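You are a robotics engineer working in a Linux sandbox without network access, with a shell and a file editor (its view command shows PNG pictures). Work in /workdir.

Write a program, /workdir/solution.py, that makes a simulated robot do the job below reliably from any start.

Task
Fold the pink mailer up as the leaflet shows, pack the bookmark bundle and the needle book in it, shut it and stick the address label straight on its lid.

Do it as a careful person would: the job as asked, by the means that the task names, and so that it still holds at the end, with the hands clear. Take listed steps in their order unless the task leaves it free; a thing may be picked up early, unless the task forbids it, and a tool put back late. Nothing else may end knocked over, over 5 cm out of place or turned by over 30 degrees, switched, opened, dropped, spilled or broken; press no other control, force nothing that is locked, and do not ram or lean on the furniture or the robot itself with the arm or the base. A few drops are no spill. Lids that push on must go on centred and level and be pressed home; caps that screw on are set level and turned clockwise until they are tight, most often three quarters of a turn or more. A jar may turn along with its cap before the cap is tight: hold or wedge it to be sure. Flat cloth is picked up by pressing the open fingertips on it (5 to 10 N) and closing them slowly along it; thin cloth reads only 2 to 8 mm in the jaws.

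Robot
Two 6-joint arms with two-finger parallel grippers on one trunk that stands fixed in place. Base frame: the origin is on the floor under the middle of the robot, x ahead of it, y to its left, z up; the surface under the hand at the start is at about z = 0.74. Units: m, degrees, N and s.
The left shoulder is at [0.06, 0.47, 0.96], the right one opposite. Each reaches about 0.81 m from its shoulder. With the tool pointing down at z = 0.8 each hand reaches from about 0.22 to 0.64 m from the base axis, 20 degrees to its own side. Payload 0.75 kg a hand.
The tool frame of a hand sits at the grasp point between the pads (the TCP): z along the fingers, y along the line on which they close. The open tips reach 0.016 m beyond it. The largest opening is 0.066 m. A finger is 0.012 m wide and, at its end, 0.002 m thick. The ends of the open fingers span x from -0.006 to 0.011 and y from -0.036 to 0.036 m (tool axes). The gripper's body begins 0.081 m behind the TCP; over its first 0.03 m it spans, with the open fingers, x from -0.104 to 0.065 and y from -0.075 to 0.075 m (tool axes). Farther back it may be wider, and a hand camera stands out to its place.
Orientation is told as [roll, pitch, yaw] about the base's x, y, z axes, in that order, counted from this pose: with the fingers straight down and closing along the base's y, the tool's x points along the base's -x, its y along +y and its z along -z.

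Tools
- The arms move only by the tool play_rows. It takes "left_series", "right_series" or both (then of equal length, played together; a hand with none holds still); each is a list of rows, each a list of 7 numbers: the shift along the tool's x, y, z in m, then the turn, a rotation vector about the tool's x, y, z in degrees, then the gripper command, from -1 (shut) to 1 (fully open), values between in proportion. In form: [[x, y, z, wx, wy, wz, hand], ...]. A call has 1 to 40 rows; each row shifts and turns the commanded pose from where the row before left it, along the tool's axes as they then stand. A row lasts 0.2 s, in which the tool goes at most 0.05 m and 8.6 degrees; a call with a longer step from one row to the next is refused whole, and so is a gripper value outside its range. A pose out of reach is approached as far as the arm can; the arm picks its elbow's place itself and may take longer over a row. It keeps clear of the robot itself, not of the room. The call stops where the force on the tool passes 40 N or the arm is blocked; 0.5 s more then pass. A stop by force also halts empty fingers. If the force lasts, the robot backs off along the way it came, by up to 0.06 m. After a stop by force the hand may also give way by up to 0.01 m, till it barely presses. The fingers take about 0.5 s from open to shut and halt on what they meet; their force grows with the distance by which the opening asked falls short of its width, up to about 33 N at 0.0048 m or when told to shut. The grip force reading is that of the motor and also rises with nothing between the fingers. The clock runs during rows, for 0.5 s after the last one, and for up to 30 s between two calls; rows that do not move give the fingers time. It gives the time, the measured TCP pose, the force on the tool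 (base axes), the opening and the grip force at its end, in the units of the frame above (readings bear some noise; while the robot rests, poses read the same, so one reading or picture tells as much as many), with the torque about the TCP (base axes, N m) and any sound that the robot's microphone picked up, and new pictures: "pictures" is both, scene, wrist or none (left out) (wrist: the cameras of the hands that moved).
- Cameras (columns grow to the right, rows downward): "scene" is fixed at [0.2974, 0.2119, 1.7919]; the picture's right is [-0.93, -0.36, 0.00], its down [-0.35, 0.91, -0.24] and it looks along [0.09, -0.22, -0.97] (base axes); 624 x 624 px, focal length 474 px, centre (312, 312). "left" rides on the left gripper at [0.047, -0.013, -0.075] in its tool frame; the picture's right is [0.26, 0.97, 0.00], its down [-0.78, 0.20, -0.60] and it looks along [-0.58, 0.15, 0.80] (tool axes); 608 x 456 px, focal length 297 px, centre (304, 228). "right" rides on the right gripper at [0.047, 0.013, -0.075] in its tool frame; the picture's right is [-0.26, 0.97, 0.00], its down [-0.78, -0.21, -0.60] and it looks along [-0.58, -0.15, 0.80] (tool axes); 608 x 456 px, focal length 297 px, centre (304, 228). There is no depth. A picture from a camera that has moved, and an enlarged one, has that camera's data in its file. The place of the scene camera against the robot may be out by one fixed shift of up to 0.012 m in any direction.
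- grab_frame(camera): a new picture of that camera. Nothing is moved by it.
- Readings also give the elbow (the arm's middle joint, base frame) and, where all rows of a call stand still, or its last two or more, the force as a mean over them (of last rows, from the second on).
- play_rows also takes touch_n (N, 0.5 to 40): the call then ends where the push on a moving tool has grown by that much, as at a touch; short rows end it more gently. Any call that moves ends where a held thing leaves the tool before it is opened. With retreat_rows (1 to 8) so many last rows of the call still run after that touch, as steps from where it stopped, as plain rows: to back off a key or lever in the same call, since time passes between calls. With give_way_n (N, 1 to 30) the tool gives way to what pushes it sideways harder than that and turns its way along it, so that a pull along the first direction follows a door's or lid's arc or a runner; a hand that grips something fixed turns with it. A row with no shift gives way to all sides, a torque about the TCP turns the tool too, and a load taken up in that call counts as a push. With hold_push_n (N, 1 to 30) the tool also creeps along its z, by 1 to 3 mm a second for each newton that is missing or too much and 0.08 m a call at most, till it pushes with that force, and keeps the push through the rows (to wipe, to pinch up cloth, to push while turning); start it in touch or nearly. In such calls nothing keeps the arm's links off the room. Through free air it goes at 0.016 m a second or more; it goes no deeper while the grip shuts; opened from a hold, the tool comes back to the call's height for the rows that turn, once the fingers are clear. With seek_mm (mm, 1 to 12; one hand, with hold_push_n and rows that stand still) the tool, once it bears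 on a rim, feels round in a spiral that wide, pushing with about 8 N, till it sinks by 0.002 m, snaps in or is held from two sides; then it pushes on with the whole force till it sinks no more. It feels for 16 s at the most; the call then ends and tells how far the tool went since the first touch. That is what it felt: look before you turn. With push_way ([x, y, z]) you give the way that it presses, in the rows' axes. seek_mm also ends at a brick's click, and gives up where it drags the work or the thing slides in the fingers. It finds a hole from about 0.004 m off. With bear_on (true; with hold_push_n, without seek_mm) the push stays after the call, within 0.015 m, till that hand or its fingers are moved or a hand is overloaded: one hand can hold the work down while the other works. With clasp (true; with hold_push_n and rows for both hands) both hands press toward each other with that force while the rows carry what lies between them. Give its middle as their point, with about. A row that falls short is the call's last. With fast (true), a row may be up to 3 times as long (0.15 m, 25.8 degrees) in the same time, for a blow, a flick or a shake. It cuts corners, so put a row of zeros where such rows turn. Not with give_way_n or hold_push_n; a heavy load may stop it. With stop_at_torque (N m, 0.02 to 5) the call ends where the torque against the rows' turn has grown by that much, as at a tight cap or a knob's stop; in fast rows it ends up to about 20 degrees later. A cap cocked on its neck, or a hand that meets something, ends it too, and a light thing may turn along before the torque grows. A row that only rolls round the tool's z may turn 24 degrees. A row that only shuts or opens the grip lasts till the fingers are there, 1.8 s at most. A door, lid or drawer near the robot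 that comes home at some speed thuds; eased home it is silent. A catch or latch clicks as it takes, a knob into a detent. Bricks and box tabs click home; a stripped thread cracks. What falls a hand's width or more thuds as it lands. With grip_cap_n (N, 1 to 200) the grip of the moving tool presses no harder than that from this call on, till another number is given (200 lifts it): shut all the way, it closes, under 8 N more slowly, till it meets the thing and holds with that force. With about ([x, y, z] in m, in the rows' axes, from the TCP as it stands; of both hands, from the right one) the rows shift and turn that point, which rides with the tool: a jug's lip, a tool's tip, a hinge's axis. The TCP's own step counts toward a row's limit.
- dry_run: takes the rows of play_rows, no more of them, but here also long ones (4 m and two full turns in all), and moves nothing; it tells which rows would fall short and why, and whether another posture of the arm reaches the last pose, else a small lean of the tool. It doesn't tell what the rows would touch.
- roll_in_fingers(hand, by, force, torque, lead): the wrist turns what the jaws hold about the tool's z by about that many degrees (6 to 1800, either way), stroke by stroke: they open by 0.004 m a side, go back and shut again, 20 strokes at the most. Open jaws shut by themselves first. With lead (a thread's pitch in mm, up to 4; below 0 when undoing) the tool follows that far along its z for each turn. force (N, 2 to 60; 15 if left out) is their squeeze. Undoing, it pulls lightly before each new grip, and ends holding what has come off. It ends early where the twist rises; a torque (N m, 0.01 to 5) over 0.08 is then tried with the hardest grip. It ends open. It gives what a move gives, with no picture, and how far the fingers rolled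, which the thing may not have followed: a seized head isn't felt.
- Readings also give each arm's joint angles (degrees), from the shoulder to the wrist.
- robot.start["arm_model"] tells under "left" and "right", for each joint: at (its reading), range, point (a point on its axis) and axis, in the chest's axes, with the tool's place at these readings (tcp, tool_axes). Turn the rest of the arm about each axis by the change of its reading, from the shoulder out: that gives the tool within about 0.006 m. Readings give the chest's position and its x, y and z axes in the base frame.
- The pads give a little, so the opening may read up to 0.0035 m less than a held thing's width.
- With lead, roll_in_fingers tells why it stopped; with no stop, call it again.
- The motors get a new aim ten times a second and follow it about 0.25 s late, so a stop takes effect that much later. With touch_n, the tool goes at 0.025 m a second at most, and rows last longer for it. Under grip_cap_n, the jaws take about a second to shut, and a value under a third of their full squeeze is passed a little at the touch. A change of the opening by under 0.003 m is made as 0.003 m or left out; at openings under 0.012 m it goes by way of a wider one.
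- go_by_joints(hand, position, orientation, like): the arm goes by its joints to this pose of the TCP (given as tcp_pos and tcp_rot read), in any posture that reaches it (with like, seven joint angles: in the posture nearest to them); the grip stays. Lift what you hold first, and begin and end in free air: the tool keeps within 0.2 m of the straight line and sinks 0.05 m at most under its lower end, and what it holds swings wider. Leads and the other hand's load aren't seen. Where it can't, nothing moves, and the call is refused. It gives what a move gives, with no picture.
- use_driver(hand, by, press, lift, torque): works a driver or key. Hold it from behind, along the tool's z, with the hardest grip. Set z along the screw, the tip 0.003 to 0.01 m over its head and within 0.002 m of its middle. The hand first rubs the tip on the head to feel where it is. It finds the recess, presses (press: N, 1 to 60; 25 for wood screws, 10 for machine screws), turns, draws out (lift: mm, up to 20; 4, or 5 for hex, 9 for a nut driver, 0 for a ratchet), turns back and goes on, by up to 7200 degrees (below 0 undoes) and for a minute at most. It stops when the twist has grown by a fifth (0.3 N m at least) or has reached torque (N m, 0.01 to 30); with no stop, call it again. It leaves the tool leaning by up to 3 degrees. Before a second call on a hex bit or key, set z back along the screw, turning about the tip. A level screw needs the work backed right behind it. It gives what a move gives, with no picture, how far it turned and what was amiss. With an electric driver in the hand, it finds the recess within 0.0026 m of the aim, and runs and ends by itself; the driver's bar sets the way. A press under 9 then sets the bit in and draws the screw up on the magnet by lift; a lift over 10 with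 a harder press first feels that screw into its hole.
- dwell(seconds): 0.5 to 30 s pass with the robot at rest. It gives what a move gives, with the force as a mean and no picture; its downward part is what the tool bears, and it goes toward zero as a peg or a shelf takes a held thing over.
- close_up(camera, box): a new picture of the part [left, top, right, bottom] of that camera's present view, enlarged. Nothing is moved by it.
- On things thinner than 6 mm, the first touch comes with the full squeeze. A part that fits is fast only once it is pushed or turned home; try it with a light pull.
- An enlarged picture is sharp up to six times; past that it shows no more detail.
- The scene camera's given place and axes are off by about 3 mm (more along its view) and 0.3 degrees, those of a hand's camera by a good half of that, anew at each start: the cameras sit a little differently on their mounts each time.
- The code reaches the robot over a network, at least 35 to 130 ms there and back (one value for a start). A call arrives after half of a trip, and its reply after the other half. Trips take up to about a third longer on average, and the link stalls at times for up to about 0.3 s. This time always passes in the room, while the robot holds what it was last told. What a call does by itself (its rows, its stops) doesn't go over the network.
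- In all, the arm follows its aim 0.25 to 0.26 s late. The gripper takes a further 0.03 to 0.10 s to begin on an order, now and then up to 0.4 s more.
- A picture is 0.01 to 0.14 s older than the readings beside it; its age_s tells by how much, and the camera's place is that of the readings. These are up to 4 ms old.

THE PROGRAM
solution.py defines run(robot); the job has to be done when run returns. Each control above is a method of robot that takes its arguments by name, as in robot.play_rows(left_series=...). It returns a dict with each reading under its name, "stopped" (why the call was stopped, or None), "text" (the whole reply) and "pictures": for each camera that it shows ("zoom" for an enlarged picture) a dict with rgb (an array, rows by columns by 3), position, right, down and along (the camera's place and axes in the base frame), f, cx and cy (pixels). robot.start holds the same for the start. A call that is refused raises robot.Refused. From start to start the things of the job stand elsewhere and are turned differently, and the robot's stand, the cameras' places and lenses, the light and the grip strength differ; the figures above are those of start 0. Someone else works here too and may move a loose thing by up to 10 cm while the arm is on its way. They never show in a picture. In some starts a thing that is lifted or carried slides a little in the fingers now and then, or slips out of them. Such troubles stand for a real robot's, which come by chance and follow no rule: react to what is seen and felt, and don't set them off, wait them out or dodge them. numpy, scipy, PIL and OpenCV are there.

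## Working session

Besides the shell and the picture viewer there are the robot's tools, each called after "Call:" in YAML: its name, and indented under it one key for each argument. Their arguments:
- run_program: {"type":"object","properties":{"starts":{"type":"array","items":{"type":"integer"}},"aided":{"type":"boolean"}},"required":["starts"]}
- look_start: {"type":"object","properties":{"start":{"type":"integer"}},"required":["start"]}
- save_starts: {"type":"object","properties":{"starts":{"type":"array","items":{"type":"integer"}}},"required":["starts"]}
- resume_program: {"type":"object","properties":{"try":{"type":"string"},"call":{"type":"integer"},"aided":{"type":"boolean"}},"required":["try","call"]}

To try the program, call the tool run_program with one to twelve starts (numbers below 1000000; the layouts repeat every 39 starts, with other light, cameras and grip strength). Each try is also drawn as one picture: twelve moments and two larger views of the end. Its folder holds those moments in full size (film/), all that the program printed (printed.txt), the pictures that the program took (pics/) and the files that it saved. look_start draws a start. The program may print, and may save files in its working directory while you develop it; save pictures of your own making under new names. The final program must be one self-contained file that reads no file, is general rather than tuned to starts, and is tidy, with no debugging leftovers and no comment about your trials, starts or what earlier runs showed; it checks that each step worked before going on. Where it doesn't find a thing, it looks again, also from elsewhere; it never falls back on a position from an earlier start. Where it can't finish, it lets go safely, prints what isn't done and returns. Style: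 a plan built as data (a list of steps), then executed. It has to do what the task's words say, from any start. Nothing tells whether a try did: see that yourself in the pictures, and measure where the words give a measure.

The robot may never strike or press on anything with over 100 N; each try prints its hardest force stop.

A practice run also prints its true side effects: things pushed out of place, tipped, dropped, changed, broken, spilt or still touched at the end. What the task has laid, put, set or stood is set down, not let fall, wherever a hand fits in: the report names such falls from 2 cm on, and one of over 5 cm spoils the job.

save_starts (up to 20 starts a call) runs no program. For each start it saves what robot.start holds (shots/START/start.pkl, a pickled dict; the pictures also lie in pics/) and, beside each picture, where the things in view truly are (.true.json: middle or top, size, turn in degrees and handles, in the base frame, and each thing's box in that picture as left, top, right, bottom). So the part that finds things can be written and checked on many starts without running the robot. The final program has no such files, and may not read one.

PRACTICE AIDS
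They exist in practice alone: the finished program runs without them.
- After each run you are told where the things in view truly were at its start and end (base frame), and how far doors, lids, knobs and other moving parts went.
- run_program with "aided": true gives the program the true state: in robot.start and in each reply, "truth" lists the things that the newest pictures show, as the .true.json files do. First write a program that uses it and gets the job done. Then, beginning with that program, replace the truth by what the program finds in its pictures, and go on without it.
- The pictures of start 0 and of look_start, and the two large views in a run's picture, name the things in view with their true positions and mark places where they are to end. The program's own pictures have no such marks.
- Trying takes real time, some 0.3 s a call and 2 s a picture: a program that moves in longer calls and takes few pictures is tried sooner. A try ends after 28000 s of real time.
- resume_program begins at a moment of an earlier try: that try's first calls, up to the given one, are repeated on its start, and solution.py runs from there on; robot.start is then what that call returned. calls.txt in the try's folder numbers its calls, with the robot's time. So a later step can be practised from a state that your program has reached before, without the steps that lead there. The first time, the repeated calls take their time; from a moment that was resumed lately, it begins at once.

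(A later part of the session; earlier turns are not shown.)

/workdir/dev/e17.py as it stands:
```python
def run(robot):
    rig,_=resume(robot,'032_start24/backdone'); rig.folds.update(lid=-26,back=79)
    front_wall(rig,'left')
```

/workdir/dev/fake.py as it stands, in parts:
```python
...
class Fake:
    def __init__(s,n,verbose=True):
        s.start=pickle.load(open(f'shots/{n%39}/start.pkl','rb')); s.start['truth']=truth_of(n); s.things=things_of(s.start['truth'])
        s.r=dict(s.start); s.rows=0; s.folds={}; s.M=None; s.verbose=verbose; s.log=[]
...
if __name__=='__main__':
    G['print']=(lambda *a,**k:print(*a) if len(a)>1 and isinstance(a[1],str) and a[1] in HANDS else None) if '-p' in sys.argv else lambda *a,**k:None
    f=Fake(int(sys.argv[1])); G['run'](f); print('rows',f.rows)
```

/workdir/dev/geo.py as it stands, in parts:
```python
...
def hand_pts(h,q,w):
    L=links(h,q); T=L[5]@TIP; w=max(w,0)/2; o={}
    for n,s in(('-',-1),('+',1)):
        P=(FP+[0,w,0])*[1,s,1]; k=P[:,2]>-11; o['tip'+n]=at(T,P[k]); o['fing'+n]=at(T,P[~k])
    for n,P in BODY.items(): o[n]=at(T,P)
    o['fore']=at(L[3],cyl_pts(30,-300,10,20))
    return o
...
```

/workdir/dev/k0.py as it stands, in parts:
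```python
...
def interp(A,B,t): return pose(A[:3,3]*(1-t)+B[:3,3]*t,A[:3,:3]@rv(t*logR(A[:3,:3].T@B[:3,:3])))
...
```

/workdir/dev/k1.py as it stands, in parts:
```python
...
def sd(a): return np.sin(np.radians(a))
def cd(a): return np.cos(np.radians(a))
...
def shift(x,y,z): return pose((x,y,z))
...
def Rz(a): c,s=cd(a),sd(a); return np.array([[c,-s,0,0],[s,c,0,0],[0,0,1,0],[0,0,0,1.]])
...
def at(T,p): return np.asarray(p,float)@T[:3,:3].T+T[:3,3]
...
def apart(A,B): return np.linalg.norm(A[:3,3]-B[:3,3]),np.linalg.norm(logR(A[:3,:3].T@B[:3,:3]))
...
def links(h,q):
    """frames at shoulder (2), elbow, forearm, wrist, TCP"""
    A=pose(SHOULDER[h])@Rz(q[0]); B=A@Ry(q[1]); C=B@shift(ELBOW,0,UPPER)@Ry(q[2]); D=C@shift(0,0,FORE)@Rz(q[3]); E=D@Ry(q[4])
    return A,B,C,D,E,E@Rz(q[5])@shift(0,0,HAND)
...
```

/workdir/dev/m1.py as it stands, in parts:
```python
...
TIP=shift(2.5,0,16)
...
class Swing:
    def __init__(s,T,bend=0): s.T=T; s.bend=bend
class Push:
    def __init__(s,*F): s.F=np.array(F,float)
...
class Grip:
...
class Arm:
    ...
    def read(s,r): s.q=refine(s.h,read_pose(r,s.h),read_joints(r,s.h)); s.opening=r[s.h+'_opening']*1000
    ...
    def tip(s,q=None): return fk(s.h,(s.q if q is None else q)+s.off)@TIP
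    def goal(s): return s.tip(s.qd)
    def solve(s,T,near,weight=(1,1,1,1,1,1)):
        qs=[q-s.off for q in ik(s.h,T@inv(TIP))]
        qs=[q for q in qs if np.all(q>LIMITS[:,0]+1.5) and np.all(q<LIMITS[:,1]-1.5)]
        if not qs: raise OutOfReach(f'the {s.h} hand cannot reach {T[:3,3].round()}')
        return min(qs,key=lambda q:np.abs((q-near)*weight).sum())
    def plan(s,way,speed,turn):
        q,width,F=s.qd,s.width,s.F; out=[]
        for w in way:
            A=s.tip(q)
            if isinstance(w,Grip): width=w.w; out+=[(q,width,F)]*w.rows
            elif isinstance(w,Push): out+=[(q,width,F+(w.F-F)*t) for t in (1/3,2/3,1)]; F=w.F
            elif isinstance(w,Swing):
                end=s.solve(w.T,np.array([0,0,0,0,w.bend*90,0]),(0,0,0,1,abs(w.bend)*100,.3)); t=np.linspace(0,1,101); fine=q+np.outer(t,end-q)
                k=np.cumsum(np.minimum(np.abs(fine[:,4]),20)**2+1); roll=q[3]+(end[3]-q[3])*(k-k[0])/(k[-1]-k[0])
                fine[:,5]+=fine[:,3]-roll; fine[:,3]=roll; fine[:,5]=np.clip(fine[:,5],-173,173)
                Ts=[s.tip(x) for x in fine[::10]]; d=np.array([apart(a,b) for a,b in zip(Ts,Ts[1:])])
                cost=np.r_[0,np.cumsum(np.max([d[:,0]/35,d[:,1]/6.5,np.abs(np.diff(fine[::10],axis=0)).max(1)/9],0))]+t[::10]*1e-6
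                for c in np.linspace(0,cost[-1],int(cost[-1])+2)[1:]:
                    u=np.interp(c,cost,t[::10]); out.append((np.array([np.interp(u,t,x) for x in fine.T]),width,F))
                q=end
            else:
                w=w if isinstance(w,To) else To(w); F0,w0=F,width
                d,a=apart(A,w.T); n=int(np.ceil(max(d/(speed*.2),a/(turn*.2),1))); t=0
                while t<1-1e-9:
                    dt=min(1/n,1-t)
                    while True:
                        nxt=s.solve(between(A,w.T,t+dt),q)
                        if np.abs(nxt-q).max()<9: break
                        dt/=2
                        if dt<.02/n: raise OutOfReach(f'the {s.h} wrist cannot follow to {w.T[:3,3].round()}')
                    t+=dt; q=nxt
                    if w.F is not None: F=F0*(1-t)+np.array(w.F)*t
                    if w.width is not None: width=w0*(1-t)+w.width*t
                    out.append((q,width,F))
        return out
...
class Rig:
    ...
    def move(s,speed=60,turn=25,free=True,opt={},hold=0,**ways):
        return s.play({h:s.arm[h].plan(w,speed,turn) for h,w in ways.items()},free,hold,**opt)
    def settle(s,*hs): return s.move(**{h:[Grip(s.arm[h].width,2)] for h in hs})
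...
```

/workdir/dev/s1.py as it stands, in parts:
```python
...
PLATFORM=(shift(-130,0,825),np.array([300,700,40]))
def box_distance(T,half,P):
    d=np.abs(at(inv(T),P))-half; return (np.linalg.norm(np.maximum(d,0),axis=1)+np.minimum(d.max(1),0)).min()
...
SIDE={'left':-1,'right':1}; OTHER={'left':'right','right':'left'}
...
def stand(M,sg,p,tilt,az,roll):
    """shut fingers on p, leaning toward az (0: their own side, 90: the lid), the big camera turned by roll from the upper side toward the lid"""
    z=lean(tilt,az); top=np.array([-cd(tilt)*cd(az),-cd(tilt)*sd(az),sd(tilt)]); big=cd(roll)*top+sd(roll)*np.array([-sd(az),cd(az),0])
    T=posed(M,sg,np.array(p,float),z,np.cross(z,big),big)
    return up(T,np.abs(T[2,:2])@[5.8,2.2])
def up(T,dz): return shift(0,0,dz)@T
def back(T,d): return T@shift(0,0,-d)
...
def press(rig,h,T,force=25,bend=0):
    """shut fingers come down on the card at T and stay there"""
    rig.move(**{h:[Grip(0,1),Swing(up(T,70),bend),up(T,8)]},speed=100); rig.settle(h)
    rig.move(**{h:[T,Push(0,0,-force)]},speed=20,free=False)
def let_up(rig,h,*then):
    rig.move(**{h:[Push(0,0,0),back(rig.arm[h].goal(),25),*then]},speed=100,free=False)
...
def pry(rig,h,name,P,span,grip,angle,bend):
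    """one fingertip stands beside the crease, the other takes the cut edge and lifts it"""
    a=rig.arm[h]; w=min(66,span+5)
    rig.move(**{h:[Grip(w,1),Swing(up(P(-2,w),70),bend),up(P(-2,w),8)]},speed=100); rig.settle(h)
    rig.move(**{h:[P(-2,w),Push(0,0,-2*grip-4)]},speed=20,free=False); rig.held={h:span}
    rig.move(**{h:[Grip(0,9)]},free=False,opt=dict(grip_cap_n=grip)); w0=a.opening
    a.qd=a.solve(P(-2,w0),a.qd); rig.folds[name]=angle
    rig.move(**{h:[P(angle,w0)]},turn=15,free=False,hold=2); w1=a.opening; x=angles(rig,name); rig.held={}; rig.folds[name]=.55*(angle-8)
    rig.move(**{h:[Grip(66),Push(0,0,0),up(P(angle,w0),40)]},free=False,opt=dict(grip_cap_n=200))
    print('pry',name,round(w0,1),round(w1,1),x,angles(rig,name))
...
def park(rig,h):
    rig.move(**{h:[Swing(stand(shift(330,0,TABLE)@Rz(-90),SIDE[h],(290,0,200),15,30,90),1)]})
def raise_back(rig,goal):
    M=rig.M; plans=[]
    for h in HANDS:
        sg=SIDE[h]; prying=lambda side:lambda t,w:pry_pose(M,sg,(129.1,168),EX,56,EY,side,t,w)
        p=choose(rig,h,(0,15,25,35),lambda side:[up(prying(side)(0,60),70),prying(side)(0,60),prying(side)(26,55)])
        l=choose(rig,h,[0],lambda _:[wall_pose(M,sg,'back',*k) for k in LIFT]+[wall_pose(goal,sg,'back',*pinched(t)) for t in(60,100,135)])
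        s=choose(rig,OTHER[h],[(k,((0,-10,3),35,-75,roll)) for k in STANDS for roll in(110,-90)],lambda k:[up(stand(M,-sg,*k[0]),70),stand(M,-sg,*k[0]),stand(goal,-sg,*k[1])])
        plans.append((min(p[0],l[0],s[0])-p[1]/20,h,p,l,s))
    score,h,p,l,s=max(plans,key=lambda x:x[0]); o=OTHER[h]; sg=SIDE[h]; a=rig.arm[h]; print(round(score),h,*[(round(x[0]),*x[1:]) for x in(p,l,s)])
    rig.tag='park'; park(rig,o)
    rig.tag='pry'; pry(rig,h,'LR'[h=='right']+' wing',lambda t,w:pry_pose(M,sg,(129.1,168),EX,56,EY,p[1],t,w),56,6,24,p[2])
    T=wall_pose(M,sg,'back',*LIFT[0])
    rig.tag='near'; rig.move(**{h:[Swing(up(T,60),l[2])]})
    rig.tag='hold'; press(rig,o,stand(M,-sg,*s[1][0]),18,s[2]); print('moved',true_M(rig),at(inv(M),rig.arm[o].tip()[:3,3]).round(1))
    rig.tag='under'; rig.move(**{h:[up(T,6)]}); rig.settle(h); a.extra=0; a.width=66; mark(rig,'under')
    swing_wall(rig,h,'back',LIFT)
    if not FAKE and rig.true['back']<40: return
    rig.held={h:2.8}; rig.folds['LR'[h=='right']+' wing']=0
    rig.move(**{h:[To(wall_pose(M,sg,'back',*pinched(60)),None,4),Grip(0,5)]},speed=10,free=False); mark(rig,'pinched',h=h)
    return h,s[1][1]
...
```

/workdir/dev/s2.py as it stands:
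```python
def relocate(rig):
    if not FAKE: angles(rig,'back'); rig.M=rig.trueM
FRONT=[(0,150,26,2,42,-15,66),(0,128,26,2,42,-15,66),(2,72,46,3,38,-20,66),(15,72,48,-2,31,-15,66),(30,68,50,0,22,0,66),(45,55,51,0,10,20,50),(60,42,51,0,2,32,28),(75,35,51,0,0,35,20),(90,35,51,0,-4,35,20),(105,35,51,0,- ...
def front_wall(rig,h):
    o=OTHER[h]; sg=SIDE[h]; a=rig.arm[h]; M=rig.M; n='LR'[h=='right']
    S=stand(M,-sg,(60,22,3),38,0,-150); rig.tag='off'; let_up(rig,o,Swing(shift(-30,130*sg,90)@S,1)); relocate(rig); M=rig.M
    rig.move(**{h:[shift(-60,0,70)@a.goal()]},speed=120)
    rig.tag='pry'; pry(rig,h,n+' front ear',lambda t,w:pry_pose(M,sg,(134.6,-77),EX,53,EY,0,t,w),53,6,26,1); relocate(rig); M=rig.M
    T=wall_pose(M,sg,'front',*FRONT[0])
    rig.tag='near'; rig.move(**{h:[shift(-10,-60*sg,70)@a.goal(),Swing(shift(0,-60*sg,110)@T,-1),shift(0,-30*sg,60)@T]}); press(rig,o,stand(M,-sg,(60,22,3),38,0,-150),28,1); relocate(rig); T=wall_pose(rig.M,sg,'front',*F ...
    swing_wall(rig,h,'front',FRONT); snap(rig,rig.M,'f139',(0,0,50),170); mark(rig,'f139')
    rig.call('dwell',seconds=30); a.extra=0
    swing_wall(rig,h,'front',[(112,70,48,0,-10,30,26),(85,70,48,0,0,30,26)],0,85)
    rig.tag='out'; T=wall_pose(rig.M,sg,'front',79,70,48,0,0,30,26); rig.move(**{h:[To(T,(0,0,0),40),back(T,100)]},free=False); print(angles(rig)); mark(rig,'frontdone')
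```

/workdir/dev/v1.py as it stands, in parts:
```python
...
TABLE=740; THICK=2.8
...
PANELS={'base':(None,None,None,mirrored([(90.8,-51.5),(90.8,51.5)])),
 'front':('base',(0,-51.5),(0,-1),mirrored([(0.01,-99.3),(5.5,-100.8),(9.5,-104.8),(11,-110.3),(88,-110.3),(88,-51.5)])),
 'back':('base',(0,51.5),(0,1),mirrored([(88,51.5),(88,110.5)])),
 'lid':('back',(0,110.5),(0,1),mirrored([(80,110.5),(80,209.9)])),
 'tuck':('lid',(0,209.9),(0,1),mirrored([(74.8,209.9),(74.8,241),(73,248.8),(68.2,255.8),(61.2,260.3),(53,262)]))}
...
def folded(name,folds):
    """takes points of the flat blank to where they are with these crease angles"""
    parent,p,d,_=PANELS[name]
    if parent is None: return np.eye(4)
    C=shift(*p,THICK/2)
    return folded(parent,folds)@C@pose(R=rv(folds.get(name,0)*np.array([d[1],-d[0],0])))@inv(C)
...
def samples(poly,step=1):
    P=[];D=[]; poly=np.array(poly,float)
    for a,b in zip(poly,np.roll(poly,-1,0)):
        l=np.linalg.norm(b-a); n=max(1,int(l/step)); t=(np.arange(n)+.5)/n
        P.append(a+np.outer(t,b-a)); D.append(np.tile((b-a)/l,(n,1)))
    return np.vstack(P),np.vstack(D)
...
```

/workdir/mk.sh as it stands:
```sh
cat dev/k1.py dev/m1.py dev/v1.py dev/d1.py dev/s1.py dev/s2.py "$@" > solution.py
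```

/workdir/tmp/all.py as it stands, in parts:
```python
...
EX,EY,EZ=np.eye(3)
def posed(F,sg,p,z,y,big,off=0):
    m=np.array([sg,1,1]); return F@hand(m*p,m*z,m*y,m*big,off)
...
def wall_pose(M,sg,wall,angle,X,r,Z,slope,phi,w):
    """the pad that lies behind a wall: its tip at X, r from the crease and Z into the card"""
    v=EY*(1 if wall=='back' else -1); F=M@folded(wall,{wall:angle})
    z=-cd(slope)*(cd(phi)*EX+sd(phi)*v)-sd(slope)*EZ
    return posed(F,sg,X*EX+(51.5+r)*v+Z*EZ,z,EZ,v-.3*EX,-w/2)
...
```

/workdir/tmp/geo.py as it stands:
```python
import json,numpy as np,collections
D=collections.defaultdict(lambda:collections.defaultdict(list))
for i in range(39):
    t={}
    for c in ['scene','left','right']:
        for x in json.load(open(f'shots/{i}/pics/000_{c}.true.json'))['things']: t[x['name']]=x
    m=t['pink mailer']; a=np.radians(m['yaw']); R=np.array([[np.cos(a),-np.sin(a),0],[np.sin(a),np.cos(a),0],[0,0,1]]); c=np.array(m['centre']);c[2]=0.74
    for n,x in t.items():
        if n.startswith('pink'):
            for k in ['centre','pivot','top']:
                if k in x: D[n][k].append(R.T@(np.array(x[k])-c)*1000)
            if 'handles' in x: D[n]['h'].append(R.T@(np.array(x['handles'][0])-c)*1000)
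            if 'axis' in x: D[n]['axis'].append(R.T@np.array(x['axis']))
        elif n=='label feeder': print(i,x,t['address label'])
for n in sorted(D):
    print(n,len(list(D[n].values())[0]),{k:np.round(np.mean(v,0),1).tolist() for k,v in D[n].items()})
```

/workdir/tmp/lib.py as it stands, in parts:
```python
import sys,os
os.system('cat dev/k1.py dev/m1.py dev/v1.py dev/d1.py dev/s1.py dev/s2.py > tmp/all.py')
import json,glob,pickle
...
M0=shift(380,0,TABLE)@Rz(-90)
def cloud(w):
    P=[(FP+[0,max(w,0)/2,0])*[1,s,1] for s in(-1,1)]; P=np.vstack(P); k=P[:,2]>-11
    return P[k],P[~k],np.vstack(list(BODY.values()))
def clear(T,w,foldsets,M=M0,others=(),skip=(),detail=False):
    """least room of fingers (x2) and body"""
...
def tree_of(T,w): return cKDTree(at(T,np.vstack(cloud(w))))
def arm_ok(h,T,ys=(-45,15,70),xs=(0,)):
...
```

View /workdir/tmp/a.png

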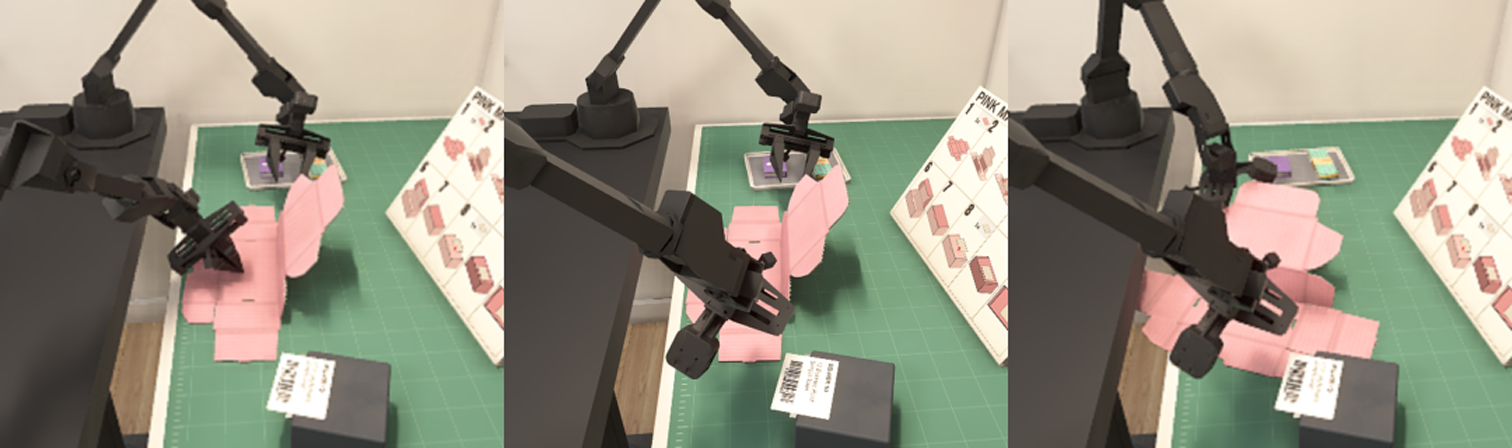

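```bash
cd /workdir && cat > dev/t1.py <<'E'
# ---------------------------------------------------------------- free travel
def shell(x,y,z,step=14):
    g=[np.linspace(a,b,int((b-a)/step)+2) for a,b in(x,y,z)]; P=np.array(np.meshgrid(*g)).reshape(3,-1).T
    return P[np.any([(P[:,i]==g[i][0])|(P[:,i]==g[i][-1]) for i in range(3)],0)]
FINGER=np.array([(x,y,-d) for d in(0,10,22,36,53,70,85) for x in np.linspace(np.interp(d,[0,75],[-5.8,-32]),np.interp(d,[0,55,70],[5.8,16,26]),2+d//30) for y in(0,np.interp(d,[0,53,70],[2.2,24,26]))])
BODY=np.vstack([shell((-32,20),(-77,77),(-117,-88)),shell((20,62),(-30,30),(-108,-83)),shell((-122,-60),(-27,27),(-155,-110)),shell((-30,26),(-28,28),(-235,-117),20)])
FOREARM=shell((-25,25),(-25,25),(-300,10),25)
def arm_points(h,q,width):
    L=links(h,q); F=FINGER+[0,max(width,0)/2,0]
    return np.vstack([at(L[5]@TIP,np.vstack([F,F*[1,-1,1],BODY])),at(L[3],FOREARM)])
def inside(poly,P):
    return np.array([cv2.pointPolygonTest(np.array(poly,'f4'),tuple(map(float,p)),False)>=0 for p in P])
def fill(poly,step=8):
    lo,hi=np.min(poly,0),np.max(poly,0); P=np.mgrid[lo[0]:hi[0]:step,lo[1]:hi[1]:step].reshape(2,-1).T
    P=np.vstack([P[inside(poly,P)],samples(poly,step)[0]]); return np.c_[P,np.full(len(P),THICK/2)]
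CARD={n:fill(p[3]) for n,p in PANELS.items()}
LEAFLET=np.array([-sd(60),0,cd(60)]),np.array([575,0,TABLE])
def room_test(rig,h):
    """a function that tells how far an arm posture keeps from everything"""
    b=rig.arm[OTHER[h]]; boxes=[PLATFORM,*rig.things.values()]
    card=cKDTree(np.vstack([at(rig.M@folded(n,rig.folds),P) for n,P in CARD.items()])); other=cKDTree(arm_points(b.h,b.qd+b.off,b.width))
    def room(q,width):
        P=arm_points(h,q,width)
        return min(card.query(P,distance_upper_bound=40)[0].min(),other.query(P,distance_upper_bound=60)[0].min()-15,P[:,2].min()-TABLE,((P-LEAFLET[1])@LEAFLET[0]).min(),*[box_distance(*x,P[:-len(FOREARM)] if x is PLATFORM else P) for x in boxes])
    return room
def travel(rig,h,T,bend=0,width=None,then=(),**how):
    """takes a free hand to T by the first way that keeps clear of everything"""
    a=rig.arm[h]; room=room_test(rig,h); A=a.goal(); out=-SIDE[h]; width=a.width if width is None else width; wide=max(width,a.width)
    q0,q1=a.qd,a.solve(T,np.array([0,0,0,0,bend*90,0]),(0,0,0,1,abs(bend)*100,.3)) if bend else a.solve(T,a.qd)
    def near(T,q):
        yield []
        for S in(up(T,60),back(T,60),shift(0,60*out,70)@T,shift(-50,40*out,80)@T,up(back(T,70),80),shift(-30,130*out,130)@T):
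            try: v=a.solve(S,q)
            except OutOfReach: continue
            if np.abs(v-q).max()<60: yield [v]
    def aside(q): return np.r_[-8*out,-5,100,q[3:]]
    routes=[[*u,*v,q1] for u in near(A,q0) for v in near(T,q1)]
    routes+=[[*u,aside((u or [q0])[0]),aside((v or [q1])[0]),*v,q1] for u in near(A,q0) for v in near(T,q1)]
    routes.sort(key=lambda r:np.abs(np.diff([q0,*r],axis=0)*[2,2,2,1,1,.5]).max(1).sum()+10*len(r))
    ends=[(a.tip(q)[:3,3],room(q+a.off,wide)-3) for q in(q0,q1)]; best=(-999,None); legs={}
    def leg(p,q):
        key=p.tobytes()+q.tobytes()
        if key not in legs:
            legs[key]=min(room(x+a.off,wide)-min(25,*[r+.2*np.linalg.norm(a.tip(x)[:3,3]-e) for e,r in ends]) for x in a.swing(p,q))
        return legs[key]
    for r in routes:
        margin=np.inf
        for p,q in zip([q0,*r],r):
            margin=min(margin,leg(p,q))
            if margin<=best[0]: break
        else: best=margin,r
        if best[0]>=0: break
    if best[0]<0: print('tight way',h,getattr(rig,'tag',''),round(best[0]))
    return rig.move(**{h:[Grip(width,1),*[Joints(q) for q in best[1]],*then]},**how)
E
python3 - <<'E'
s=open('dev/m1.py').read()
a=s.index("                end=s.solve(w.T,np.array"); b=s.index("            else:\n                w=w if")
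s=s[:a]+"""                end=w.q if isinstance(w,Joints) else s.solve(w.T,np.array([0,0,0,0,w.bend*90,0]),(0,0,0,1,abs(w.bend)*100,.3))
                out+=[(x,width,F) for x in s.swing(q,end)]; q=end
"""+s[b:]
s=s.replace("elif isinstance(w,Swing):","elif isinstance(w,(Swing,Joints)):")
s=s.replace("class Push:","class Joints:\n    def __init__(s,q): s.q=q\nclass Push:")
s=s.replace("    def plan(s,way","""    def swing(s,q,end):
        \"\"\"postures from q to end, a row apart; the forearm rolls only while the wrist is bent\"\"\"
        t=np.linspace(0,1,101); fine=q+np.outer(t,end-q)
        k=np.cumsum(np.minimum(np.abs(fine[:,4]),20)**2+1); roll=q[3]+(end[3]-q[3])*(k-k[0])/(k[-1]-k[0])
        fine[:,5]+=fine[:,3]-roll; fine[:,3]=roll; fine[:,5]=np.clip(fine[:,5],-173,173)
        Ts=[s.tip(x) for x in fine[::10]]; d=np.array([apart(a,b) for a,b in zip(Ts,Ts[1:])])
        cost=np.r_[0,np.cumsum(np.max([d[:,0]/35,d[:,1]/6.5,np.abs(np.diff(fine[::10],axis=0)).max(1)/9],0))]+t[::10]*1e-6
        u=np.interp(np.linspace(0,cost[-1],int(cost[-1])+2)[1:],cost,t[::10])
        return np.array([np.interp(u,t,x) for x in fine.T]).T
    def plan(s,way""")
open('dev/m1.py','w').write(s)
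s=open('dev/s1.py').read()
s=s.replace("rig.move(**{h:[Grip(0,1),Swing(up(T,70),bend),up(T,8)]},speed=100); rig.settle(h)","travel(rig,h,up(T,40),bend,0,[up(T,8)],speed=100); rig.settle(h)")
s=s.replace("rig.move(**{h:[Grip(w,1),Swing(up(P(-2,w),70),bend),up(P(-2,w),8)]},speed=100); rig.settle(h)","travel(rig,h,up(P(-2,w),40),bend,w,[up(P(-2,w),8)],speed=100); rig.settle(h)")
s=s.replace("rig.move(**{h:[Swing(stand(shift(330,0,TABLE)@Rz(-90),SIDE[h],(290,0,200),15,30,90),1)]})","travel(rig,h,stand(shift(330,0,TABLE)@Rz(-90),SIDE[h],(290,0,200),15,30,90),1)")
s=s.replace("rig.move(**{h:[Swing(up(T,60),l[2])]})","travel(rig,h,up(T,60),l[2])")
open('dev/s1.py','w').write(s)
s=open('dev/s2.py').read()
a=s.index("    S=stand"); b=s.index("    rig.tag='pry'")
s=s[:a]+"    rig.tag='off'; let_up(rig,o); park(rig,o); relocate(rig); M=rig.M\n"+s[b:]
s=s.replace("rig.move(**{h:[shift(-10,-60*sg,70)@a.goal(),Swing(shift(0,-60*sg,110)@T,-1),shift(0,-30*sg,60)@T]})","travel(rig,h,shift(0,-30*sg,60)@T,-1)")
open('dev/s2.py','w').write(s)
E
echo 'cat dev/k1.py dev/m1.py dev/v1.py dev/d1.py dev/s1.py dev/t1.py dev/s2.py "$@" > solution.py' > mk.sh
sed -i 's#dev/s1.py dev/s2.py > tmp#dev/s1.py dev/t1.py dev/s2.py > tmp#' tmp/lib.py
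sed -i 's/^BODY=/BODYD=/; s/in BODY.items()/in BODYD.items()/' dev/geo.py; sed -i 's/list(BODY.values())/list(BODYD.values())/' tmp/lib.py
sed -i "s/else lambda \*a,\*\*k:None/else lambda *a,**k:print(*a) if a[0]=='tight way' else None/" dev/fake.py
sh mk.sh dev/e17.py; time python3 dev/fake.py 24 -v -q| cut -c1-200 | head -14
```

```text
   off 5 r[ 70  49  77 -46  44  -4]
   off 15 r[ 24  -1 113  14  73 -11]
   pry 29 l SING0[-48  29 111  -6  40 -41]
   pry 2 l[-48  29 111  -6  40 -41]
   pry 5 l[-48  30 111  -6  38 -41]
   pry 9 l[-48  30 111  -6  38 -41]
   pry 12 l[-58  42  89  12  72 -60]
   pry 10 l[-58  37  89  11  77 -59]
   near 37 l SING1[-18  19 129 112 -55  52]
   near 29 r[ 46  43  94  62  28 117] r.rail/R wing:-2
   near 2 r[ 46  43  94  62  28 117]
   near 5 r[ 46  44  94  63  28 115]
   near 6 l[-23  30 126 103 -50  61]
   near 2 l[-23  30 126 103 -50  61]
real	0m3.902s
user	0m3.965s
sys	0m0.064s
```

Call:
resume_program:
  try: "032_start24"
  call: 68
  aided: true

```text
start 24: the program ran to its end; ended at 241 s after 90 calls; force stops 2, the hardest at 40 N; side effects: order box right dust is still touched; picture: runs/034_start24/film.png
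truly, at the start (base frame, m): pink mailer middle [0.38, 0.101, 0.741], turned -79.0 degrees; bookmark bundle middle [0.538, 0.422, 0.753], turned -84.0 degrees; pink mailer inside top [0.384, 0.102, 0.743], turned -79.0 degrees; needle book middle [0.433, 0.414, 0.753], turned -90.0 degrees; address label middle [0.429, -0.276, 0.815], turned -107.0 degrees; pink mailer right front ear middle [0.322, -0.022, 0.741], turned to -0.0 degrees (shut 90.0, open 0.0); pink mailer right outer wall middle [0.402, -0.017, 0.741], turned to -0.0 degrees (shut 90.0, open 0.0); pink mailer front wall middle [0.301, 0.086, 0.741], turned to 0.0 degrees (shut 90.0, open 0.0); pink mailer right wall top middle [0.409, -0.05, 0.741], turned to -0.0 degrees (shut 90.0, open 0.0); pink mailer right inner wall middle [0.414, -0.081, 0.741], turned to -0.0 degrees (shut 90.0, open 0.0); white order tray middle [0.483, 0.418, 0.746], turned -86.0 degrees; pink mailer left lid wing middle [0.519, 0.23, 0.741], turned to 0.0 degrees (shut 90.0, open 0.0); pink mailer left back ear middle [0.437, 0.224, 0.741], turned to 0.0 degrees (shut 90.0, open 0.0); pink mailer left inner wall middle [0.345, 0.283, 0.741], turned to -0.0 degrees (shut 90.0, open 0.0); pink mailer right back ear middle [0.479, 0.008, 0.741], turned to 0.0 degrees (shut 90.0, open 0.0); pink mailer left wall top middle [0.351, 0.252, 0.741], turned to -0.0 degrees (shut 90.0, open 0.0)
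truly, at the end (base frame, m): pink mailer middle [0.384, 0.029, 0.749], turned -108.0 degrees; bookmark bundle middle [0.538, 0.422, 0.753], turned -84.0 degrees; pink mailer inside top [0.388, 0.028, 0.75], turned -108.0 degrees; needle book middle [0.433, 0.414, 0.753], turned -90.0 degrees; address label middle [0.429, -0.276, 0.815], turned -107.0 degrees; pink mailer back wall middle [0.449, 0.008, 0.766], turned to 63.7 degrees (shut 90.0, open 0.0); pink mailer right back ear middle [0.414, -0.096, 0.765], turned to -0.6 degrees (shut 90.0, open 0.0); pink mailer right outer wall middle [0.347, -0.086, 0.749], turned to 0.3 degrees (shut 90.0, open 0.0); pink mailer left front ear middle [0.354, 0.154, 0.779], turned to 0.5 degrees (shut 90.0, open 0.0); pink mailer right wall top middle [0.337, -0.117, 0.749], turned to -0.1 degrees (shut 90.0, open 0.0); pink mailer right lid wing middle [0.475, -0.106, 0.816], turned to -0.6 degrees (shut 90.0, open 0.0); pink mailer lid middle [0.506, -0.01, 0.816], turned to -25.0 degrees (shut 90.0, open 0.0); pink mailer front wall middle [0.32, 0.05, 0.78], turned to 47.4 degrees (shut 90.0, open 0.0); pink mailer right front ear middle [0.287, -0.055, 0.779], turned to 0.9 degrees (shut 90.0, open 0.0); pink mailer right inner wall middle [0.328, -0.148, 0.749], turned to -0.5 degrees (shut 90.0, open 0.0); pink mailer left wall top middle [0.431, 0.175, 0.75], turned to -0.0 degrees (shut 90.0, open 0.0)
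truly, parts that move: pink mailer right front ear turns from 90 (shut) to 0 (open) degrees: -0 at the start, -0 to 1.4 on the way, 0.9 at the end; pink mailer right outer wall turns from 90 (shut) to 0 (open) degrees: -0 at the start, -0 to 2.7 on the way, 0.3 at the end; pink mailer front wall turns from 90 (shut) to 0 (open) degrees: 0 at the start, 0 to 83.4 on the way, 47.4 at the end; pink mailer right wall top turns from 90 (shut) to 0 (open) degrees: -0 at the start, -1.3 to -0 on the way, -0.1 at the end; pink mailer right inner wall turns from 90 (shut) to 0 (open) degrees: -0 at the start, -0.5 to -0 on the way, -0.5 at the end; pink mailer left lid wing turns from 90 (shut) to 0 (open) degrees: 0 at the start, 0 to 11.6 on the way, 11.5 at the end; pink mailer left back ear turns from 90 (shut) to 0 (open) degrees: 0 at the start, -1.3 to 0 on the way, -1.2 at the end; pink mailer left inner wall turns from 90 (shut) to 0 (open) degrees: -0 at the start, -0.4 to 2.9 on the way, -0.2 at the end
pry L front ear 54.2 52.2 LFE=33 @[371  47 742]-93 LFE=11 @[372  45 741]-94
mark under 88
0 -3.0 LFE=11 @[372  44 741]-94 [6. 5. 2.] 65.5
STOP 93 stopped in row 3 (left hand): the force on the tool passed its limit at 40 N (the readings are from after the stop); the commanded pose is now the measured one
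0 -3.0 LFE=11 @[372  44 741]-94 [-2. -1.  1.] 65.5
STOP 97 stopped in row 6 (left hand): the force on the tool passed its limit at 40 N (the readings are from after the stop); the commanded pose is now the measured one
2 -3.0 LFE=11 @[372  44 741]-94 [-2. -1. -0.] 65.8
15 -1.1 front=2 LFE=30 @[366  37 742]-86 [ 8. -1. -1.] 66.1
30 1.5 front=6 LFE=34 @[367  35 747]-84 [9. 5. 3.] 66.1
45 2.5 front=6 LFE=26 @[374  29 754]-82 [16. 11. -3.] 51.4
60 0.6 front=6 LFE=33 @[379  30 761]-83 [12.  7. -4.] 29.0
75 -1.0 front=8 LFE=40 @[381  15 765]-84 [-11.  -4.   8.] 21.7
90 0.3 front=20 LFE=40 @[385   9 766]-85 [-7.  7.  7.] 22.7
STOP 125 stopped in row 5 (left hand): the held thing left the tool; the commanded pose is now the measured one
105 0.3 front=54 LFE=14 @[402   7 758]-98 [ 1.  1. -1.] 20.6
118 -3.0 front=62 LFE=8 @[413   2 756]-100 [-5. -0.  4.] 24.1
130 -3.0 front=72 LFE=-2 @[423   3 750]-103 [-2. -2. -4.] 26.6
139 -3.0 front=82 LFE=-5 @[426   4 744]-104 [-2. -1. -2.] 26.2
139 -3.0 front=82 LFE=-5 @[426   4 744]-104 [-0.  1. -1.] 26.2
mark f139 145
112 -3.0 front=56 lid=-25 LFE=-7 @[392  30 754]-111 [-6. -5.  3.] 25.2
85 -0.4 front=47 lid=-25 LFE=0 @[384  29 749]-108 [ 5.  4. -0.] 24.5
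front=47 back=64 lid=-25 @[384  29 749]-108
mark frontdone 158
```

```bash
cd /workdir && ls runs/034_start24/film | tr '\n' ' '; sed -n '84,112p' runs/034_start24/calls.txt | grep play | tr '\n' ';'; python3 - <<'E'
import cv2,numpy as np,glob
fs=sorted(glob.glob('runs/034_start24/film/*'))[3:9]
ims=[cv2.imread(f)[80:340,130:440] for f in fs]
cv2.imwrite('tmp/a.png',cv2.resize(np.vstack([np.hstack(ims[:3]),np.hstack(ims[3:])]),None,fx=1.5,fy=1.5,interpolation=cv2.INTER_CUBIC))
E
```

```text
00_123s.png 01_136s.png 02_156s.png 03_164s.png 04_178s.png 05_182s.png 06_189s.png 07_193s.png 08_200s.png 09_203s.png 10_238s.png 11_241s.png 84 171.0 s play_rows;85 172.6 s play_rows;87 174.4 s play_rows;88 175.4 s play_rows;89 176.1 s play_rows;93 177.8 s play_rows;97 179.6 s play_rows;101 181.9 s play_rows;105 184.3 s play_rows;109 186.8 s play_rows;
```

View /workdir/tmp/a.png

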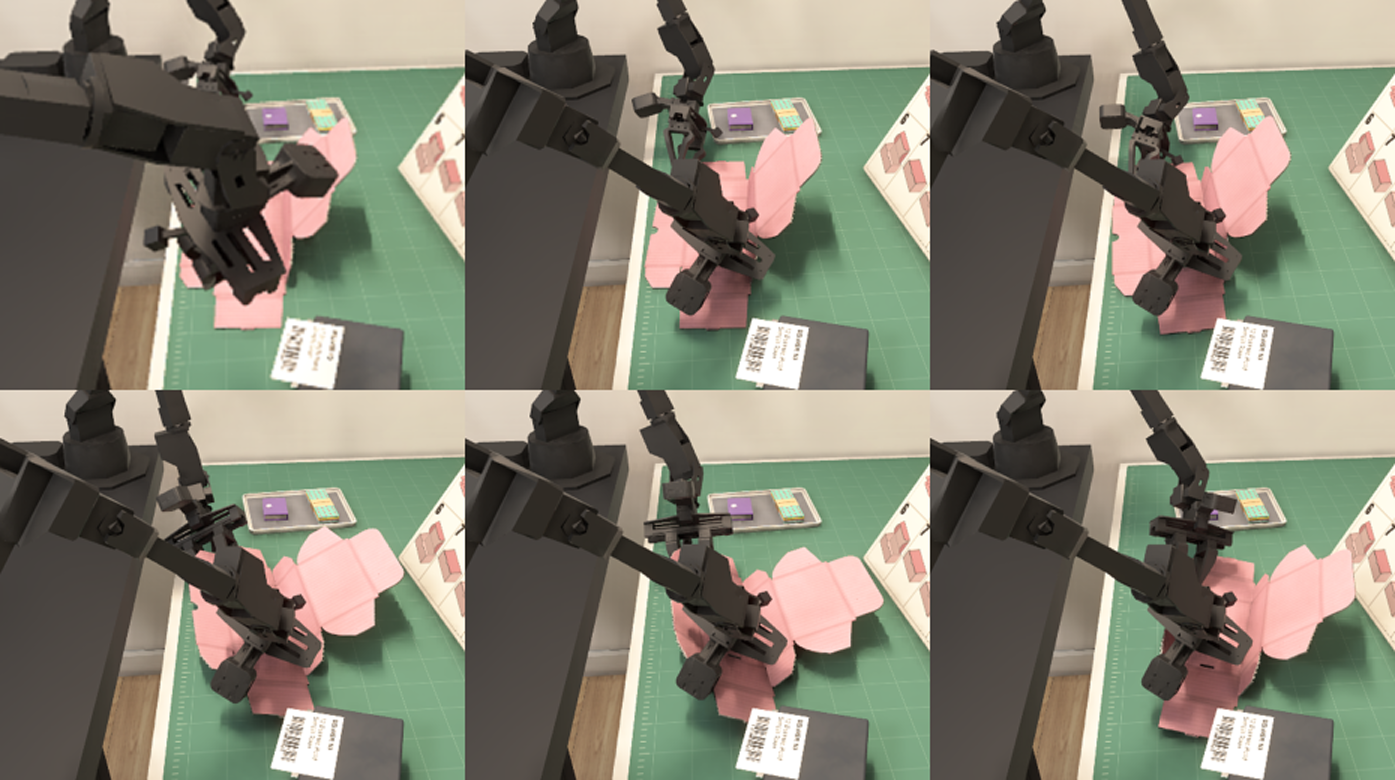

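```bash
cd /workdir && cat > tmp/h2.py <<'E'
exec(open('tmp/lib.py').read())
B={'back':83,'lid':-20}
def search(places,tilts,azs,fs,oth):
  res=[]
  for X,Y in places:
   for tilt in tilts:
    for az in azs:
      for roll in range(-180,180,20):
        T=stand(M0,1,(X,Y,3),tilt,az,roll); m,b=arm_ok('right',T)
        if m<5: continue
        c=clear(T,0,[dict(B,front=f) for f in fs],others=oth); res.append((round(c[0]),c[1],X,Y,tilt,az,roll,round(m),b,T))
  for r in sorted(res,reverse=True,key=lambda r:r[0])[:8]: print(r[:-1],clear(r[-1],0,[dict(B,front=f) for f in fs],detail=True))
oth=[tree_of(wall_pose(M0,-1,'front',k[0],max(k[1],65),*k[2:]),k[-1]) for k in FRONT[2:10:2]]
search([(10,0),(30,5)],(25,35),(-15,-30,-45),(80,105),oth)
search([(40,34),(65,34),(75,26)],(22,30,38),(-10,-25,-40),(105,125,140),[])
E
time python3 tmp/h2.py
```

```text
(5, 'lid', 30, 5, 25, -15, -120, 10, -1) {'front': 14, 'f.front': 6, 'lid': 5, 'R front ear': 15, 'R wing': 5}
(3, 'f.front', 30, 5, 25, -30, 140, 7, 1) {'front': 5, 'f.front': 3, 'lid': 8, 'R front ear': 3, 'f.R front ear': 13, 'R wing': 8}
(2, 'f.front', 30, 5, 25, -15, -40, 13, 1) {'front': 9, 'f.front': 2, 'lid': 4, 'R front ear': 3, 'R back ear': 14, 'R wing': 13}
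(1, 'front', 10, 0, 25, -15, -20, 14, 1) {'front': 1, 'f.front': 6, 'lid': 3, 'R front ear': 3}
(1, 'f.front', 30, 5, 35, -15, -120, 7, -1) {'front': 8, 'f.front': 1, 'lid': 10, 'R front ear': 5, 'f.R front ear': 5, 'R wing': 5}
(0, 'f.front', 10, 0, 25, -15, -120, 8, -1) {'front': 8, 'f.front': 0, 'lid': 9, 'R front ear': 10}
(0, 'f.front', 30, 5, 25, -15, -100, 13, 1) {'front': 11, 'f.front': 0, 'lid': 9, 'R front ear': 5, 'f.R front ear': 14, 'R back ear': 14, 'R wing': 7}
(0, 'lid', 30, 5, 25, -15, 0, 14, 1) {'front': 8, 'f.front': 4, 'lid': 0, 'R front ear': 1, 'R wing': 0}
(11, 'R wing', 75, 26, 38, -10, 100, 13, 1) {'lid': 14, 'R front ear': 13, 'f.R back ear': 13, 'R wing': 11}
(6, 'R wing', 75, 26, 38, -10, 20, 13, 1) {'lid': 12, 'tuck': 11, 'f.R front ear': 10, 'f.R back ear': 9, 'R wing': 6}
(3, 'lid', 65, 34, 30, -25, 100, 6, 1) {'front': 11, 'f.back': 4, 'lid': 3, 'f.lid': 12, 'R front ear': 10, 'f.R front ear': 13, 'f.R back ear': 6, 'R wing': 5, 'f.R wing': 7}
(3, 'lid', 75, 26, 22, -25, 100, 12, 1) {'f.back': 14, 'lid': 3, 'f.R front ear': 9, 'f.R back ear': 14, 'R wing': 3}
(3, 'R wing', 75, 26, 22, -40, -140, 8, 1) {'f.front': 3, 'lid': 14, 'f.R front ear': 8, 'R wing': 3}
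(3, 'R wing', 75, 26, 30, -10, -160, 15, 1) {'lid': 5, 'f.R front ear': 6, 'f.R back ear': 13, 'R wing': 3}
(2, 'R wing', 75, 26, 22, -40, 80, 8, 1) {'front': 14, 'f.front': 10, 'R front ear': 12, 'f.R front ear': 4, 'R wing': 2}
(1, 'f.R front ear', 75, 26, 22, -40, 100, 8, 1) {'front': 14, 'f.front': 2, 'lid': 2, 'f.R front ear': 1, 'R wing': 2}
real	0m6.492s
user	0m6.489s
sys	0m0.101s
```

```bash
cd /workdir && python3 - <<'E'
s=open('dev/s2.py').read()
s+='''
EARS=[(150,-22,66),(108,-22,66),(104,5,66),(98,29,66),(88,34,66),(72,33,66),(64,27,60),(58,16,16)]
def ear_pose(M,sg,wall,angle,X,Z,w): return wall_pose(M,sg,wall,angle,X,28,Z-w,0,32,w)
def flap_pose(M,sg,X,Z,slope,w,Y=0,side=0):
    """the lower or outer pad at X, Z; the fingers point inward and down by slope"""
    return posed(M,sg,np.array([X,Y,Z]),-cd(side)*(cd(slope)*EX+sd(slope)*EZ)+sd(side)*EY,sd(slope)*EX-cd(slope)*EZ,-EY,w/2)
HOOK=[(228,4,42,66,-22),(190,5,42,66,-22),(178,36,32,66,-15),(152,64,28,66,-8),(126,78,28,66,0)]
ROLL=[(215,30,33,0),(180,32,32,0),(150,42,28,0),(120,44,27,0),(93,42,27,0),(93,36,27,66),(93,34,50,62),(93,32,68,52),(93,28,80,34),(93,24,88,10)]
'''
open('dev/s2.py','w').write(s)
E
cat > tmp/h2.py <<'E'
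exec(open('tmp/lib.py').read())
def search(h,places,tilts,azs,fs,oth,n=6):
  res=[]
  for X,Y in places:
   for tilt in tilts:
    for az in azs:
      for roll in range(-180,180,20):
        T=stand(M0,SIDE[h],(X,Y,3),tilt,az,roll); m,b=arm_ok(h,T)
        if m<5: continue
        c=clear(T,0,fs,others=oth); res.append((round(c[0]),c[1],X,Y,tilt,az,roll,round(m),b,T))
  for r in sorted(res,reverse=True,key=lambda r:r[0])[:n]: print(r[:-1],clear(r[-1],0,fs,others=oth,detail=True))
if __name__=='__main__':
  B=dict(front=82,back=82,lid=-26)
  for k in HOOK+ROLL:
    T=flap_pose(M0,-1,*k); print(k,np.round(arm_ok('left',T)),clear(T,k[3],[B],detail=True))
  for wall in('front','back'):
    for k in EARS:
      T=ear_pose(M0,-1,wall,82,*k); print(k,np.round(arm_ok('left',T)),{a:b for a,b in clear(T,k[2],[B],detail=True).items() if 'f.L '+wall not in a})
  oth=[tree_of(wall_pose(M0,-1,'front',k[0],max(k[1],60),*k[2:]),k[-1]) for k in FRONT[2::2]]
  search('right',[(15,14),(35,14)],(30,38),(15,30),[dict(back=45,front=f) for f in(105,125,140)],oth)
  oth=[tree_of(flap_pose(M0,-1,*k),k[3]) for k in ROLL[5:]]
  search('right',[(30,-12),(45,-12),(45,0)],(25,32,38),(-5,-20),[B],oth)
E
time python3 tmp/h2.py
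```

```text
(228, 4, 42, 66, -22) [32.  1.] {}
(190, 5, 42, 66, -22) [29.  1.] {}
(178, 36, 32, 66, -15) [38.  1.] {}
(152, 64, 28, 66, -8) [40.  1.] {}
(126, 78, 28, 66, 0) [38.  1.] {}
(215, 30, 33, 0) [33.  1.] {'table': 13}
(180, 32, 32, 0) [32.  1.] {'table': 13}
(150, 42, 28, 0) [31.  1.] {}
(120, 44, 27, 0) [29.  1.] {}
(93, 42, 27, 0) [28.  1.] {'table': 13}
(93, 36, 27, 66) [31.  1.] {}
(93, 34, 50, 62) [21. -1.] {}
(93, 32, 68, 52) [17. -1.] {}
(93, 28, 80, 34) [23.  1.] {}
(93, 24, 88, 10) [20.  1.] {}
(150, -22, 66) [29. -1.] {'table': 9, 'robot': 10}
(108, -22, 66) [33. -1.] {'table': 9, 'robot': 10}
(104, 5, 66) [34. -1.] {'table': 12}
(98, 29, 66) [33. -1.] {}
(88, 34, 66) [32. -1.] {}
(72, 33, 66) [31. -1.] {}
(64, 27, 60) [30. -1.] {}
(58, 16, 16) [29. -1.] {'f.front': 1, 'L front ear': 11}
(150, -22, 66) [17.  1.] {'table': 9}
(108, -22, 66) [14.  1.] {'table': 9}
(104, 5, 66) [18.  1.] {'table': 12}
(98, 29, 66) [21.  1.] {}
(88, 34, 66) [21.  1.] {}
(72, 33, 66) [20.  1.] {'L wing': 1}
(64, 27, 60) [19.  1.] {'L wing': -7}
(58, 16, 16) [20.  1.] {'f.back': 1, 'f.lid': 0, 'L back ear': 11, 'L wing': -12, 'f.L wing': -27}
(11, 'lid', 15, 14, 30, 15, 0, 12, 1) {'front': 14, 'f.front': 13, 'lid': 11}
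(11, 'lid', 35, 14, 30, 15, 0, 15, 1) {'f.front': 13, 'lid': 11, 'R wing': 12}
(9, 'f.front', 15, 14, 30, 15, -80, 12, -1) {'f.front': 9, 'back': 13, 'lid': 12, 'R wing': 13}
(9, 'f.front', 35, 14, 30, 15, -80, 15, -1) {'f.front': 9, 'back': 14, 'R back ear': 14, 'R wing': 12}
(9, 'lid', 35, 14, 38, 15, 160, 15, 1) {'f.front': 9, 'lid': 9, 'R front ear': 13, 'R wing': 14}
(8, 'f.front', 15, 14, 30, 15, 160, 12, 1) {'front': 14, 'f.front': 8, 'R front ear': 9, 'R wing': 9}
(15, 'R wing', 45, -12, 32, -5, -120, 14, -1) {'R wing': 15}
(14, 'R front ear', 45, -12, 25, -5, -40, 16, 1) {'R front ear': 14, 'hand': 15}
(14, 'lid', 45, -12, 25, -5, 140, 16, 1) {'lid': 14, 'R front ear': 14}
(13, 'hand', 30, -12, 32, -5, -120, 14, -1) {'lid': 15, 'hand': 13}
(13, 'R wing', 30, -12, 38, -5, -120, 13, 1) {'front': 14, 'f.front': 13, 'lid': 13, 'R front ear': 15, 'R wing': 13}
(13, 'f.front', 45, -12, 25, -5, -140, 16, -1) {'f.front': 13}
real	0m7.184s
user	0m6.865s
sys	0m0.159s
```

```bash
cd /workdir && cat > tmp/h3.py <<'E'
exec(open('tmp/h2.py').read().split("if __name__")[0])
B=dict(back=82,lid=-22)
oth=[tree_of(wall_pose(M0,-1,'front',k[0],max(k[1],60),*k[2:]),k[-1]) for k in FRONT[2:9:2]]
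search('right',[(20,-5),(35,-5),(35,3)],(26,33,40),(-5,-15),[dict(B,front=f) for f in(70,92)],oth)
search('right',[(65,25),(75,25),(80,22)],(34,39,44),(-5,-12),[dict(B,front=f) for f in(105,125,140)],[])
E
time python3 tmp/h3.py
```

```text
(12, 'f.front', 35, 3, 26, -15, -140, 12, -1) {'f.front': 12, 'lid': 14}
(9, 'lid', 20, -5, 26, -5, -120, 17, -1) {'f.front': 13, 'lid': 9}
(9, 'f.front', 20, -5, 26, -15, -120, 11, -1) {'front': 12, 'f.front': 9, 'R front ear': 14}
(9, 'lid', 35, -5, 26, -5, -120, 16, -1) {'f.front': 13, 'lid': 9, 'R wing': 11}
(9, 'f.front', 35, -5, 26, -15, -120, 11, -1) {'front': 14, 'f.front': 9, 'R front ear': 14}
(9, 'R front ear', 35, -5, 26, -15, -20, 11, 1) {'front': 10, 'lid': 11, 'R front ear': 9, 'R wing': 10}
(14, 'f.R front ear', 80, 22, 39, -12, 100, 11, 1) {'R front ear': 14, 'f.R front ear': 14}
(13, 'f.R front ear', 80, 22, 34, -12, 100, 12, 1) {'f.R front ear': 13, 'R wing': 14}
(13, 'R wing', 80, 22, 39, -5, 100, 17, 1) {'R wing': 13}
(12, 'R front ear', 75, 25, 39, -12, 100, 11, 1) {'R front ear': 12, 'f.R front ear': 15}
(12, 'table', 75, 25, 44, -5, 100, 18, 1) {'table': 12, 'R front ear': 13, 'f.R back ear': 13, 'R wing': 14}
(12, 'table', 80, 22, 44, -5, 100, 18, 1) {'table': 12}
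real	0m10.807s
user	0m10.302s
sys	0m0.036s
```

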